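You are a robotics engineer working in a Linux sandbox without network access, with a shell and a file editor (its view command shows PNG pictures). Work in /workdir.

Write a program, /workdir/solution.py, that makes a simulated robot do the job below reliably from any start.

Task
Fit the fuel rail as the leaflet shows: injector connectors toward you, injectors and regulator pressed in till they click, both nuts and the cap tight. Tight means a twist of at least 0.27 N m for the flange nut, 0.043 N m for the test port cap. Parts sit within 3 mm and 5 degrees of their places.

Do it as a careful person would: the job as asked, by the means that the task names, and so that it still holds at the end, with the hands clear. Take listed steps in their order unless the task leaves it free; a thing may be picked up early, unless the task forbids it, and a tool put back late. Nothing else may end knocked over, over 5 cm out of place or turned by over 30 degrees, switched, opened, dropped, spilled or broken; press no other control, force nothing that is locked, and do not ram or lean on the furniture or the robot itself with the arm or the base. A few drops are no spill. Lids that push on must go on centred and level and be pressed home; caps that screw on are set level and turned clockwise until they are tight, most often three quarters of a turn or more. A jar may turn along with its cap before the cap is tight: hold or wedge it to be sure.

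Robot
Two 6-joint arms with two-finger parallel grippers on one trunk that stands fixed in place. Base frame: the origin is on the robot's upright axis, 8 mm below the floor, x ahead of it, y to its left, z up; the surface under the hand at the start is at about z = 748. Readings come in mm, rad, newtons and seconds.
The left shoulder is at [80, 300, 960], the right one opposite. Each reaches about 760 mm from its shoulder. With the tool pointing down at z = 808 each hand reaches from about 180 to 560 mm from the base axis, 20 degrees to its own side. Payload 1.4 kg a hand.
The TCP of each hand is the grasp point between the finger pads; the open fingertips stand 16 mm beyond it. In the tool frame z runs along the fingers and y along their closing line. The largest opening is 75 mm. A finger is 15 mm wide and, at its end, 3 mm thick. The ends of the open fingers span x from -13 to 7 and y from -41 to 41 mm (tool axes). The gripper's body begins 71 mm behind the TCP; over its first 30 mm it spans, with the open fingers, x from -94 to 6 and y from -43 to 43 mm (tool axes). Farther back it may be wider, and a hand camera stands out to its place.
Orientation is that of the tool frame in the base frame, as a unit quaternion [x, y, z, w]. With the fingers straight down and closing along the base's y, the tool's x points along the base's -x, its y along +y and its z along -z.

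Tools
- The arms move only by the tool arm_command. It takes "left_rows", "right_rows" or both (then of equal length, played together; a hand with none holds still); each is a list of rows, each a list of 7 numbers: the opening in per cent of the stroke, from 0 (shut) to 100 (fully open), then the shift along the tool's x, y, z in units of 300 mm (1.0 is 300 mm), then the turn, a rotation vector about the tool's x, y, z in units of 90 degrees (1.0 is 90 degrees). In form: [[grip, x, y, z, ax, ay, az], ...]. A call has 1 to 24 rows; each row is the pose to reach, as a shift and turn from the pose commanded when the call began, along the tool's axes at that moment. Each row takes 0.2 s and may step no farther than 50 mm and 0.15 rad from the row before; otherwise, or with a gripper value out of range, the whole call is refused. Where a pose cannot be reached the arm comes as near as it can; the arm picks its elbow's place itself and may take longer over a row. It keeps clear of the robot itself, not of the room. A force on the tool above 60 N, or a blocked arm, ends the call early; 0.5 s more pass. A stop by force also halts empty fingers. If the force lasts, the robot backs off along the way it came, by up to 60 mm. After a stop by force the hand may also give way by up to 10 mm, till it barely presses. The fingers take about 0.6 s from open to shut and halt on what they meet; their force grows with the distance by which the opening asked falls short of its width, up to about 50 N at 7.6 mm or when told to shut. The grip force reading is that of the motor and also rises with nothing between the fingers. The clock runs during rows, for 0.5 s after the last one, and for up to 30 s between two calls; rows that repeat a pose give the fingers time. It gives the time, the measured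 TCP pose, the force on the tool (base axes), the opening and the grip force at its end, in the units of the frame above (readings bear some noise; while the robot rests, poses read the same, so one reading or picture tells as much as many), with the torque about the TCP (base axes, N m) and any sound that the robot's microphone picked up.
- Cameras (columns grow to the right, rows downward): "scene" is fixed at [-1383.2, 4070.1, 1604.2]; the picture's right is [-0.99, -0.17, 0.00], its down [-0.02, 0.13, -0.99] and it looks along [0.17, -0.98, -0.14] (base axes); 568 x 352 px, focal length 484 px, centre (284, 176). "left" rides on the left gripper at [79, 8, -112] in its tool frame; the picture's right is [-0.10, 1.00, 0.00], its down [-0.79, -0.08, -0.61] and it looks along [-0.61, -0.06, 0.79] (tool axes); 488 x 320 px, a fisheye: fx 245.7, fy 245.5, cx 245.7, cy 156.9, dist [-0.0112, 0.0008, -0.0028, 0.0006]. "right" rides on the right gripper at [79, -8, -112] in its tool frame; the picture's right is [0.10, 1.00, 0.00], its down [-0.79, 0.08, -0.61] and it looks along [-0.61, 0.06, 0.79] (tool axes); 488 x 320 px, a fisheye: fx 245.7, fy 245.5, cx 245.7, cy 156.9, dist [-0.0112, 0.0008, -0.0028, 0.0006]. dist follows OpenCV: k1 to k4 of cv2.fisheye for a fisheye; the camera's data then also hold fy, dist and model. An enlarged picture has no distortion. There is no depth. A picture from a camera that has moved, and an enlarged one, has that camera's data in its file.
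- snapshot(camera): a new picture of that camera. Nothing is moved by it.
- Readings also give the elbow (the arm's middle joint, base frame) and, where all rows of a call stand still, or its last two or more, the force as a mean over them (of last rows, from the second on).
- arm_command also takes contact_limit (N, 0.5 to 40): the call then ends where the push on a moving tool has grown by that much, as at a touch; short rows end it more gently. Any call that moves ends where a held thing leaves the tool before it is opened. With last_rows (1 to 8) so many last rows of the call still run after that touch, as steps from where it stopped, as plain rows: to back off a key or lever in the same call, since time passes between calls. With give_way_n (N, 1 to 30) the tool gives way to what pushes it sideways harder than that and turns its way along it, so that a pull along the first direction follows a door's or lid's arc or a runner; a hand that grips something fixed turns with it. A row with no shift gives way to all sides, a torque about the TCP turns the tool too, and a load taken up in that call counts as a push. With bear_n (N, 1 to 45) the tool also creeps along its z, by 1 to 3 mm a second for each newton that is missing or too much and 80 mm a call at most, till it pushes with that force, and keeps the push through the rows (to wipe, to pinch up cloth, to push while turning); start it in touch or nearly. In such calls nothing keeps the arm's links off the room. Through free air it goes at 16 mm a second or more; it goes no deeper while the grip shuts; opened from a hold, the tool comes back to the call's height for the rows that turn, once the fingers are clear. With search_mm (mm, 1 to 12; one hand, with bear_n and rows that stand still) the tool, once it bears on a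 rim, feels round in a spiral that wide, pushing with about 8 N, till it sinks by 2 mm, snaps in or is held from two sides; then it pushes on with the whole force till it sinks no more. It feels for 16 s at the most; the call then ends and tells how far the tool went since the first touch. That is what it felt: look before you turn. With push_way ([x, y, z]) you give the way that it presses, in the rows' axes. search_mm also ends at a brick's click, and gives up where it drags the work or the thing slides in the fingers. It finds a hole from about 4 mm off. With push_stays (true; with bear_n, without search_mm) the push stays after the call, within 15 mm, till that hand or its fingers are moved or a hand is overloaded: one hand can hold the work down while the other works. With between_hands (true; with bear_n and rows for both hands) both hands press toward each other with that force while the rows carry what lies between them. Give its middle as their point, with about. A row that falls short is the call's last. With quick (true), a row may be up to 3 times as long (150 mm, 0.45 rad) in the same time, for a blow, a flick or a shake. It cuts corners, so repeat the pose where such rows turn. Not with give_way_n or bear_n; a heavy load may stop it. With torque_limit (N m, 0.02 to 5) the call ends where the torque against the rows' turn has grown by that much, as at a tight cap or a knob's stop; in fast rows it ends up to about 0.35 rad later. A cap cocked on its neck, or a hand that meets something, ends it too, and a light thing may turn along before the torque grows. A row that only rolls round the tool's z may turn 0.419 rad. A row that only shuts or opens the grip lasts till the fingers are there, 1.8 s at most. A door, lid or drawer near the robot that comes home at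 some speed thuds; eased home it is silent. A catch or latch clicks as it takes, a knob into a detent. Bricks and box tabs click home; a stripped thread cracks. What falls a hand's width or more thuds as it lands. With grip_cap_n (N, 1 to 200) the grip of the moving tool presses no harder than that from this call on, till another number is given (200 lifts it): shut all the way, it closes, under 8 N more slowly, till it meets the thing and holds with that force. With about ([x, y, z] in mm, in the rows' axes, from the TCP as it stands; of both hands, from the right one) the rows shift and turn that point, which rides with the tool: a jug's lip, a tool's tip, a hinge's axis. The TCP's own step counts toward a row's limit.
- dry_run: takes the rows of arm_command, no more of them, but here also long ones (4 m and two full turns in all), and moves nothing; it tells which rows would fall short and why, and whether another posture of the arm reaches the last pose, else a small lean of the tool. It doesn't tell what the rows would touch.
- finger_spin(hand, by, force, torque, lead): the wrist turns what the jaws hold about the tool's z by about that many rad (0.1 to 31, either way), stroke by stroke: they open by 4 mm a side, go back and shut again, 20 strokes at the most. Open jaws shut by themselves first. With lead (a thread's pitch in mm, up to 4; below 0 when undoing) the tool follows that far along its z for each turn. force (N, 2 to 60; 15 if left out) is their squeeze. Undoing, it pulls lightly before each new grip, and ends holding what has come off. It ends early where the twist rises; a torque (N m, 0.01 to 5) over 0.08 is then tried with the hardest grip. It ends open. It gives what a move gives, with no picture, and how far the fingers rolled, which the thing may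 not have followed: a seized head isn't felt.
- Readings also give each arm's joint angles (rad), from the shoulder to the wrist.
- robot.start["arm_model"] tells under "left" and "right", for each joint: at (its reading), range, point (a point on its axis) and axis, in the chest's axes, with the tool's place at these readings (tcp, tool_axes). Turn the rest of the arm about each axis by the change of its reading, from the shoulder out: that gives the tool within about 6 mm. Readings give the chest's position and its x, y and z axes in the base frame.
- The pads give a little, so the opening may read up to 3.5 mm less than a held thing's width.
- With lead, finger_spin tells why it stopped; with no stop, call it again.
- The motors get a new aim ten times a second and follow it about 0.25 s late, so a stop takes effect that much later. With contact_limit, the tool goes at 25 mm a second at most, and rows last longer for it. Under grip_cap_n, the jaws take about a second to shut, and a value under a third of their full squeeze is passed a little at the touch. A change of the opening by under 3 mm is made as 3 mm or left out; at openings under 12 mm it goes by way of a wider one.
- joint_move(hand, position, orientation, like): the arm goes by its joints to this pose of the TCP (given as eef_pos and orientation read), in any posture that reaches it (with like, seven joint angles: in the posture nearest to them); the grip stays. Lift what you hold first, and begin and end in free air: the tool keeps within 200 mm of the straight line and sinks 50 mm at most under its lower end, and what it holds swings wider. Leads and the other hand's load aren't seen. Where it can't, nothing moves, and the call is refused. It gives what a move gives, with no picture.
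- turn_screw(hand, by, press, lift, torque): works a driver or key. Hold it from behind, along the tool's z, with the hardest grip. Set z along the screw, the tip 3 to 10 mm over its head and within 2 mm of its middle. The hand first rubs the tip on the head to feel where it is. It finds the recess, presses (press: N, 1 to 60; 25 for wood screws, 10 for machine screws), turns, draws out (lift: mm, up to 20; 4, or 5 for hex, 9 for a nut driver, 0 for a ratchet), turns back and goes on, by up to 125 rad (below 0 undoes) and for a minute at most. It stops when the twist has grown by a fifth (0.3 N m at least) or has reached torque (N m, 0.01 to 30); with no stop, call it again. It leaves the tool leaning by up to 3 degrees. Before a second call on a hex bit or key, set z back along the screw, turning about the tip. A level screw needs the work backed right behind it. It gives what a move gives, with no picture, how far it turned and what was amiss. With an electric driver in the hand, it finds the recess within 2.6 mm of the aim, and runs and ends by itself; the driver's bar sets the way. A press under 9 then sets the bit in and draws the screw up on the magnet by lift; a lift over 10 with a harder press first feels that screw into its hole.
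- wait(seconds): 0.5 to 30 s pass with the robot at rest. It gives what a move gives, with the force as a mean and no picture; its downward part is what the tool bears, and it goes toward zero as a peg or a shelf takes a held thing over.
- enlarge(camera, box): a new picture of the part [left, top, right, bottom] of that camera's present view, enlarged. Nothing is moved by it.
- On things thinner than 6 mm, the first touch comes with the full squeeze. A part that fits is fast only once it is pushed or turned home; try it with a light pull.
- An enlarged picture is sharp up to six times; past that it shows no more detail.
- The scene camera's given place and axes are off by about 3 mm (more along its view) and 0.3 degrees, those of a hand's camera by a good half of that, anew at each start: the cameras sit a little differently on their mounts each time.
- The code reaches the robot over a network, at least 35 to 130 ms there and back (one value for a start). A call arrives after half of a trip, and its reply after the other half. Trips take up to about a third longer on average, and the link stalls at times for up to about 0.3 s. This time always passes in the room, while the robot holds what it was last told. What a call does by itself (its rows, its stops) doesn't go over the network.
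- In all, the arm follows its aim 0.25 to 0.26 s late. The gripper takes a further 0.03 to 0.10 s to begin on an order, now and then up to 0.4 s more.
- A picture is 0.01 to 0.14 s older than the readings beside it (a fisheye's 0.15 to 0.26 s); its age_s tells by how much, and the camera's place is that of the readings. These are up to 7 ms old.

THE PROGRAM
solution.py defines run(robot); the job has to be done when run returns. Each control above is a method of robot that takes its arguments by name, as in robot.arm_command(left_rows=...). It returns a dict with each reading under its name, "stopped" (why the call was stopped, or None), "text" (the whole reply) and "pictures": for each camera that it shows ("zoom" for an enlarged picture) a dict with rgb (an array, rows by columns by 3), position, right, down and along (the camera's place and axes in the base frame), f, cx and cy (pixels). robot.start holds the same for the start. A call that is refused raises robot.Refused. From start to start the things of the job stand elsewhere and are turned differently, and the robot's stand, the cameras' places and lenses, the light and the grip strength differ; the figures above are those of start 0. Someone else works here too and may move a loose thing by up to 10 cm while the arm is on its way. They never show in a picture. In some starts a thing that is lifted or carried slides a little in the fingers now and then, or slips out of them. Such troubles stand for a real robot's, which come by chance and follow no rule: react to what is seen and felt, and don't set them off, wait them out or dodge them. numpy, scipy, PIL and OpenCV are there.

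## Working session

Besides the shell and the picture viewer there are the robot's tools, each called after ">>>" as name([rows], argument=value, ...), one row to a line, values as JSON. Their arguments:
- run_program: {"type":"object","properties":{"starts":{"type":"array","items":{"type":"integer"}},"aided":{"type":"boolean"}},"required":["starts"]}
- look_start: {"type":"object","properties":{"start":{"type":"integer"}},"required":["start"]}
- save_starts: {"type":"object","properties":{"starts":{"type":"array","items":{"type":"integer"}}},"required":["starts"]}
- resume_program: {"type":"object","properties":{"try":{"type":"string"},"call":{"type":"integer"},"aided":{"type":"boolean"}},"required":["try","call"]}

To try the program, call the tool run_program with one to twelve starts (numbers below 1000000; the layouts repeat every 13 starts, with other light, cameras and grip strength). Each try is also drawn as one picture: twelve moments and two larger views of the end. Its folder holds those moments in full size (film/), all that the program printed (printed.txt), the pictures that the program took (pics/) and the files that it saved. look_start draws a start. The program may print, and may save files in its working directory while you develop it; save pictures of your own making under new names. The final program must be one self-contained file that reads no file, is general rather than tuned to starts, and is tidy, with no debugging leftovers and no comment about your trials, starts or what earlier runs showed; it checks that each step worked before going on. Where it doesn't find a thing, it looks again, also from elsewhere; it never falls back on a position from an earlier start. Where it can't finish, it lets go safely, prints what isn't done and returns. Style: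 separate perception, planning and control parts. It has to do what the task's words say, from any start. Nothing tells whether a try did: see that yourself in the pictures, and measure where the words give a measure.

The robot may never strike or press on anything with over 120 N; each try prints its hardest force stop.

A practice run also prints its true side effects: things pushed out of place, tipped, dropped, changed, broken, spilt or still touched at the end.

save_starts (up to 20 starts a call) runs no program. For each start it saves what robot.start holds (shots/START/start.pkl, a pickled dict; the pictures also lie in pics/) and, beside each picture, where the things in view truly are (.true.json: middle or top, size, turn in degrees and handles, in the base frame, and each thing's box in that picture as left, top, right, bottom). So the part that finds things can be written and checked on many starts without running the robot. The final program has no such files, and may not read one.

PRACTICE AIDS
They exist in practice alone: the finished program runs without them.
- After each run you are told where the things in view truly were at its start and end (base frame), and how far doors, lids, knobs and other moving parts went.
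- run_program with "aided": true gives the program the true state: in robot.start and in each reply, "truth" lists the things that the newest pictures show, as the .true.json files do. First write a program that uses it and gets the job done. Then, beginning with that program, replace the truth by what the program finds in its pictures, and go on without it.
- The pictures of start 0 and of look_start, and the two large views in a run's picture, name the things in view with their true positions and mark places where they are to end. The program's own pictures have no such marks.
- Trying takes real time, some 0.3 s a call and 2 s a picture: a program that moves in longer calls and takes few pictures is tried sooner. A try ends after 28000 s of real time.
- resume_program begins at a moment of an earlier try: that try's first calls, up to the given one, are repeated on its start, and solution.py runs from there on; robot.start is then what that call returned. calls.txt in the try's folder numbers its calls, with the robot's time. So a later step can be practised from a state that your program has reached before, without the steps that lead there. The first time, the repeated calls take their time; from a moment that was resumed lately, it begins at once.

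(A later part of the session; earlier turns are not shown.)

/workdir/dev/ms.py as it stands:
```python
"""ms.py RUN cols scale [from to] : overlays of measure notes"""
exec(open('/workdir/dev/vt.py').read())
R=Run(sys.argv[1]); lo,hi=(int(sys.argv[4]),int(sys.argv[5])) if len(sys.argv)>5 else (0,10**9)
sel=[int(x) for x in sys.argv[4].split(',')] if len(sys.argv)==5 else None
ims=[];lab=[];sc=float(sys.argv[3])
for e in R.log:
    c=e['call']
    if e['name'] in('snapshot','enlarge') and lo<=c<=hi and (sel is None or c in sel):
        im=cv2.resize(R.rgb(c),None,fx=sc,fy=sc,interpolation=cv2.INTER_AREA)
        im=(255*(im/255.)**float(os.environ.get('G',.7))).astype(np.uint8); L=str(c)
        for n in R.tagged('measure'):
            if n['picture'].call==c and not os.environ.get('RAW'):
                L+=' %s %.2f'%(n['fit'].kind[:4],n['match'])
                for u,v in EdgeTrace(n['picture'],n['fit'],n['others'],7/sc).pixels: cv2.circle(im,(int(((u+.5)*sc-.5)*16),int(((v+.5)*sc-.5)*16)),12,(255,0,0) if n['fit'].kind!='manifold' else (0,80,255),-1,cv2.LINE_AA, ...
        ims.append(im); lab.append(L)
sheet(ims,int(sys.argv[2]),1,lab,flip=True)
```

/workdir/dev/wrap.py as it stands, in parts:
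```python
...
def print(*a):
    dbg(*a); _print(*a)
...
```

>>> resume_program(try="046_start24", call=646, aided=true)

```text
start 24: the program ran to its end; ended at 1954 s after 204 calls; force stops 0; side effects: none; picture: runs/047_start24/film.png
truly, at the start (base frame, mm): injector seal middle [364.0, 364.0, 773.0], turned -89.0 degrees; injector seal middle [422.0, 365.0, 773.0], turned -89.0 degrees; injector seal middle [480.0, 366.0, 773.0], turned -89.0 degrees; injector seal middle [539.0, 368.0, 773.0], turned -89.0 degrees; fuel rail middle [409.0, 11.0, 764.0], turned -73.0 degrees; rail spacer middle [444.0, -248.0, 774.0], turned -92.0 degrees; rail spacer middle [502.0, -251.0, 774.0], turned -92.0 degrees; green injector middle [474.0, 253.0, 752.0], turned 60.0 degrees; green injector middle [636.0, 369.0, 752.0], turned -137.0 degrees; green injector middle [688.0, 225.0, 752.0], turned -144.0 degrees; flange nut middle [441.0, -310.0, 765.0], turned -92.0 degrees; flange nut middle [499.0, -313.0, 765.0], turned -92.0 degrees; pressure regulator middle [596.0, -147.0, 768.0], turned 142.0 degrees; test port cap middle [562.0, -315.0, 769.0], turned -92.0 degrees; rail parts block middle [530.0, -283.0, 756.0], turned -92.0 degrees; nut driver middle [622.0, -448.0, 813.0], turned -58.0 degrees
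truly, at the end (base frame, mm): injector seal middle [533.0, -28.0, 811.0], turned -102.0 degrees; injector seal middle [538.0, -110.0, 811.0], turned -117.0 degrees; injector seal middle [522.0, 137.0, 811.0], turned -146.0 degrees; fuel rail middle [550.0, 26.0, 879.0], turned -86.0 degrees; rail spacer middle [577.0, -66.0, 858.0], turned -72.0 degrees; rail spacer middle [566.0, 99.0, 858.0], turned -72.0 degrees; green injector middle [525.0, -28.0, 835.0], turned -86.0 degrees; green injector middle [530.0, -111.0, 835.0], turned -86.0 degrees; green injector middle [519.0, 54.0, 835.0], turned -84.0 degrees; green injector middle [514.0, 136.0, 835.0], turned -84.0 degrees; flange nut middle [576.0, -66.0, 878.0], turned 162.0 degrees; pressure regulator middle [541.0, -132.0, 915.0], turned -71.0 degrees; test port cap middle [519.0, 159.0, 901.0], turned 72.0 degrees; rail parts block middle [530.0, -283.0, 756.0], turned -92.0 degrees; leaflet middle [808.0, -74.0, 870.0], turned -81.0 degrees; nut driver middle [622.0, -448.0, 813.0], turned -58.0 degrees
```

```bash
cd /workdir && cat runs/047_start24/dbg.txt | cut -c1-170 | sed 's/  */ /g' | awk '!/see  *(rail|cap)/ || (n++<9)' | grep -v shut
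```

```text
[646] crank right 119.99999999999999 45.00000000000001
[649] see manifold m 0.76 n 309 [ 2.37 1.08 -0.97] [ 0.22 -0.01 0.09]
[650] see manifold m 0.72 n 421 [ 0.03 -0.01 -0.3 ] [0.32 0.09 0.11]
[650] see nut m 0.81 n 182 [0.14 0.04 0.67] [ 0. 0. -32.6]
[650] height [0.14 0.04 0.67] [ 0.8 -1.09 0.26] yaw -179 tilt 0
[654] firm [-0.4 -0.2 -0. ] 0.1 T 0.15 15.6 yaw -179.0
[655] twist 4 [-0.2 -0.1 -0. ] 1.6 T 0.62 15.6 yaw -180.0
[656] twist 8 [0. 0.1 0.4] 2.1 T 0.45 15.4 yaw 178.0
[657] twist 12 [0.2 0.3 0.2] 2.2 T 0.51 15.4 yaw 176.0
[658] twist 16 [0.3 0.4 0.4] 2.2 T 0.60 15.4 yaw 173.0
[659] twist 20 [0.4 0.3 0.2] 2.5 T 0.66 15.4 yaw 170.0
[660] twist 24 [0.3 0.4 0.4] 2.9 T 0.70 15.0 yaw 169.0
[661] twist 28 [ 0.1 0.3 -0.2] 2.3 T 0.69 13.5 yaw 168.0
[662] twist 32 [ 0.2 0.5 -0.4] 2.5 T 0.73 13.5 yaw 165.0
[663] twist 36 [ 0.2 0.5 -0.3] 2.8 T 0.77 13.7 yaw 165.0
[664] twist 40 [ 0.4 0.7 -0.1] 2.6 T 0.73 13.7 yaw 164.0
[665] twist 44 [ 0.3 0.8 -0.2] 2.1 T 0.58 13.7 yaw 163.0
[666] twist 48 [ 0.3 0.7 -0.2] 1.9 T 0.63 13.7 yaw 163.0
[667] twist 52 [ 0.6 0.7 -0.5] 1.6 T 0.51 13.5 yaw 162.0
[668] twist 56 [ 0.4 1. -0. ] 1.8 T 0.50 13.1 yaw 162.0
[669] twist 60 [ 0.7 0.9 -0.3] 1.5 T 0.43 12.9 yaw 162.0
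[670] twist 64 [1.2 1.3 0.7] 1.3 T 0.38 12.5 yaw 161.0
[671] twist 68 [1.1 1. 0.7] 1.1 T 0.33 12.2 yaw 161.0
[672] twist 72 [1.1 1.1 0.5] 1.4 T 0.38 11.8 yaw 161.0
[674] plan cap 1.90 R(49/0>50/0)
[676] see cap m 0.80 n 118 [ 0.78 -0.3 -2.8 ] [-0.03 -0. 0. ]
[678] see cap m 0.86 n 139 [ 0.18 -0.77 0.01] [-0.05 -0.01 0.01]
[680] at grip [0.17 0.36 0.2 ] [-1.4 0.9 2.1]
[682] gripped 12.5 13.0 [ 0. 0.31 -0.37] [-0.12 0.08 0.29]
[684] see held cap m 0.90 n 81 [ 0.22 -0.05 0.35] [-0.25 -0.38 0. ]
[687] see rail m 0.83 n 388 [4.11 3.37 1.08] [ 0.23 0.01 -0.1 ]
[690] see rail m 0.77 n 472 [ 0.68 1.08 -0.66] [-0.03 0.06 0.31]
[691] at 6 [-1.32 0.18 7.17] [ 0.24 0.01 -0.04] [-1.8 -1.2 0.9]
[692] see rail m 0.75 n 350 [-0.13 0.11 0.21] [ 0.1 0.01 -0.12]
[693] see rail m 0.73 n 629 [-0.26 0.18 -0.25] [0.11 0.24 0.18]
[693] see held cap m 0.85 n 174 [ 0.64 1.44 -0.37] [-1.25 0.59 0.01]
[693] sight [-0.7 1.18 6.59] cap true-believed [ 1.66 -0.34 0.41] yaw -26 tilt 1
[694] at -3.5 [-0.37 0.25 -4. ] [-0.08 0.37 0.22] [7. 7.1 1.7]
[698] first 52 [-2.1 0. -0.5] -0.1 T 0.09 12.5 yaw -85.0
[700] crank left 119.99999999999999 19.999999999999993
[704] see rail m 0.85 n 551 [ 2.79 3.31 -0.03] [-0.02 0.1 0.12]
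[705] see rail m 0.80 n 451 [ 0.04 0.27 -0.11] [-0.01 0.1 0.08]
[705] see cap m 0.83 n 172 [ 0.11 -0.32 -1.89] [ 0.01 0. -0.02]
[705] height [ 0.11 -0.32 2.24] [ 1.04 -0.02 3.13] yaw -85 tilt 0
[710] slips 0 slip 0 [0.8 4.2 1.2] 0.0 T 0.03 12.7 yaw 156.0
[712] height [ 0.11 -0.47 1.95] [ 2.04 -0.02 3.13] yaw 156 tilt 0
[717] slips 0 slip -1 [ 0.1 4. -1.9] 0.1 T 0.03 12.5 yaw 35.0
[719] height [ 0.48 -1.05 1.5 ] [ 2.04 -0.02 2.13] yaw 35 tilt 0
[722] slips 0 slip 0 [0.6 2.9 2. ] -0.1 T 0.07 12.7 yaw -86.0
[724] height [ 0.05 -0.61 1.68] [ 2.04 -0.02 2.13] yaw -86 tilt 0
[727] slips 0 slip 1 [ 0.5 2.1 -0.5] 0.3 T 0.05 12.7 yaw 156.0
[729] height [-0.12 -0.58 1.62] [ 2.04 -0.02 2.13] yaw 156 tilt 0
[732] slips 0 slip 0 [ 0.6 1.6 -0.2] 0.2 T 0.06 12.5 yaw 36.0
[734] height [-0.22 -0.62 1.43] [ 2.04 -0.02 2.13] yaw 35 tilt 0
[739] slips 0 slip 0 [ 0.4 1.6 -1.2] 0.3 T 0.05 12.7 yaw -86.0
[741] height [-0.3 -0.68 1.32] [ 2.04 -0.02 1.13] yaw -86 tilt 0
[744] slips 0 slip 1 [0.5 0.5 1. ] 0.2 T 0.06 12.7 yaw 154.0
[746] height [-0.37 -0.76 1.11] [ 2.04 -0.02 1.13] yaw 154 tilt 0
[749] slips 0 slip 36 [-0.5 2.9 -0.3] 0.1 T 0.14 12.7 yaw 70.0
[751] height [-0.44 -0.75 0.96] [ 2.04 -0.02 1.13] yaw 71 tilt 0
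[756] slips 1 slip 119 [-1.2 5.3 -0.5] 0.4 T 0.09 12.7 yaw 71.0
[758] height [-0.44 -0.81 0.98] [ 2.04 -0.02 1.13] yaw 71 tilt 0
[761] slips 2 slip 119 [ 0.6 -0.2 1.8] 0.7 T 0.15 12.7 yaw 70.0
[763] height [-0.47 -0.8 0.99] [ 2.04 -0.02 1.13] yaw 71 tilt 0
[766] slips 3 slip 119 [ 1.3 -2.3 2.6] 0.6 T 0.16 12.7 yaw 70.0
[768] height [-0.45 -0.86 0.94] [ 2.04 -0.02 1.13] yaw 71 tilt 0
[771] slips 4 slip 119 [ 1.2 -0.5 2.3] 0.5 T 0.21 12.7 yaw 70.0
[773] height [-0.51 -0.81 1.02] [ 2.04 -0.02 1.13] yaw 71 tilt 0
[777] slips 5 slip 119 [-0.6 3.4 0.2] 0.3 T 0.14 12.7 yaw 70.0
[779] height [-0.52 -0.8 1.02] [ 2.04 -0.02 1.13] yaw 71 tilt 0
[783] slips 6 slip 119 [-1.6 5.4 -0.6] 0.3 T 0.10 12.3 yaw 70.0
[785] height [-0.48 -0.86 1.01] [ 2.04 -0.02 1.13] yaw 71 tilt 0
[788] slips 7 slip 117 [0.2 1.1 0.7] 1.1 T 0.23 12.3 yaw 69.0
[790] height [-0.49 -0.88 0.99] [ 2.04 -0.02 1.13] yaw 71 tilt 0
[794] TEXT stopped in row 19 (left hand): the held thing left the tool; the commanded pose is now the measured one ['stopped in row 19 (left hand): the held thing left th
[794] the left arm was stopped: stopped in row 19 (left hand): the held thing left the tool; the commanded pose is now the measured one
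[794] slips 8 slip 119 [0. 0. 0.] 0.0 T 0.05 0.0 yaw 71.0
[796] height [-0.56 -0.78 1.06] [ 2.04 -0.02 1.13] yaw 71 tilt 0
[800] TEXT stopped in row 16 (left hand): the held thing left the tool; the commanded pose is now the measured one ['stopped in row 16 (left hand): the held thing left th
[800] the left arm was stopped: stopped in row 16 (left hand): the held thing left the tool; the commanded pose is now the measured one
[800] slips 9 slip 121 [0. 0. 0.] 0.0 T -0.00 0.0 yaw 72.0
[803] CHECKPOINT 803 cap cpu 12
[803] plan regulator 4.88 Rw40@2,28(33/33>0/0)ly413,-12 Rw34@1,38(30/0>59/0)
[806] see regulator m 0.74 n 533 [-0.29 0.9 -4.46] [ 0.03 0.05 -0.1 ]
[808] see regulator m 0.76 n 564 [0.19 0.07 0.18] [ 0.02 0.03 -0.03]
[811] at grip [-1.09 0.55 -0.45] [ 6.7 -1.2 -0.2]
[812] gripped 34.8 35.8 [-1.54 1.16 -0.04] [-7.51 -0.63 1.95]
[814] see held regulator m 0.73 n 502 [ 1.2 -0.29 -0.63] [-0.01 -0.03 -0.04]
[818] lowered [ 0.66 -0.56 -2.42] [-0.2 -0.5 0.5]
[820] plan regulator 1.79 Rw34@1,38(30/0>59/0)
[823] see regulator m 0.72 n 491 [ 1.09 4.11 -4.18] [ 0.33 0.57 -0.16]
[825] see regulator m 0.79 n 477 [ 0.05 0.24 -0.36] [0.04 0.06 0.07]
[826] at grip [-1.05 0.01 -0.35] [-2. -0.8 2.4]
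[827] gripped 29.1 30.9 [-0.23 -0.42 -0.61] [-1.1 -1.86 0.33]
[829] see held regulator m 0.83 n 437 [ 0.98 -0.66 0.4 ] [0.4 0.72 0.2 ]
[836] at 6 [-0.99 -0.58 5.68] [-0.07 0.43 -0.08] [-2.3 -1.2 0.7]
[838] see held regulator m 0.78 n 823 [-0.02 -0.1 -0.03] [-0.13 0.1 -0.01]
[838] sight [-1.57 -0.76 5.8 ] regulator true-believed [ 0.55 -1.64 0.58] yaw -71 tilt 0
[839] at 4 [ 0.69 -0.33 4.34] [-0.08 -0.07 -0.05] [0.6 0.4 1.2]
[840] at -3.5 [-0.13 -0.06 -3.77] [ 0.02 0.01 -0.02] [-1.7 -0.5 0.1]
[841] at -7.0 [ 0.24 -0.05 -6.93] [ 0.01 -0.17 0.04] [ 0.5 -0.4 2.1]
[842] lowered [0.55 0.86 1.23] [ 1.4 -0.9 3. ]
[843] press 14 [ 0.58 0.82 -3.17 0.37 0.29 -0.12] [-6.24 -3.2 15.05] 29.1
[844] TEXT None ['heard: snap']
[844] press 20 [ 0.2 0.3 -5.56 0.24 0.45 -0.32] [-6.6 -4.6 20.9] 29.1
[845] eased [-0.01 1.98 0.15 0.91 -0.02 0.3 ] [-3.44 -0.45 3.71]
[850] RESULT regulator true-believed [ 2.22 -1.31 1.13] yaw -71 tilt 0
[850] see manifold m 0.79 n 24 [-0.45 0.13 -0.21] [-0.04 -0.01 0.17]
[850] see regulator m 0.74 n 450 [0.82 0.18 1.38] [0.34 0.02 0. ]
[850] wall 565 cpu 19 calls wall 548
```

```bash
cd /workdir && RAW=1 python3 dev/ms.py 047_start24 4 0.7 650,695,705,790 && python3 - <<'E'
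import pickle,numpy as np
L,N=pickle.load(open('/workdir/runs/047_start24/log.pkl','rb'))
for e in L:
    r=e['reply']
    if e['name']=='arm_command' and 740<e['call']<801 and r['left_width']<20: print(e['call'],e['kw'].get('grip_cap_n'),r['left_width'],r['left_grip_force'],end=' | ')
E
```

```text
743 3 12.7 6.6 | 744 None 12.7 6.2 | 748 3 12.5 6.6 | 749 None 12.7 4.9 | 755 3 12.7 7.0 | 756 None 12.7 4.7 | 760 5 12.7 6.5 | 761 None 12.7 6.7 | 765 5 12.7 6.6 | 766 None 12.7 7.4 | 770 8 12.5 10.5 | 771 None 12.7 9.6 | 776 8 12.5 11.0 | 777 None 12.7 8.1 | 782 12 12.5 8.9 | 783 None 12.3 8.1 | 787 20 12.3 17.7 | 788 None 12.3 19.0 | 793 35 12.2 31.1 | 794 None 0.0 40.4 | 799 200 12.2 53.2 | 800 None 0.0 41.1 | 
```

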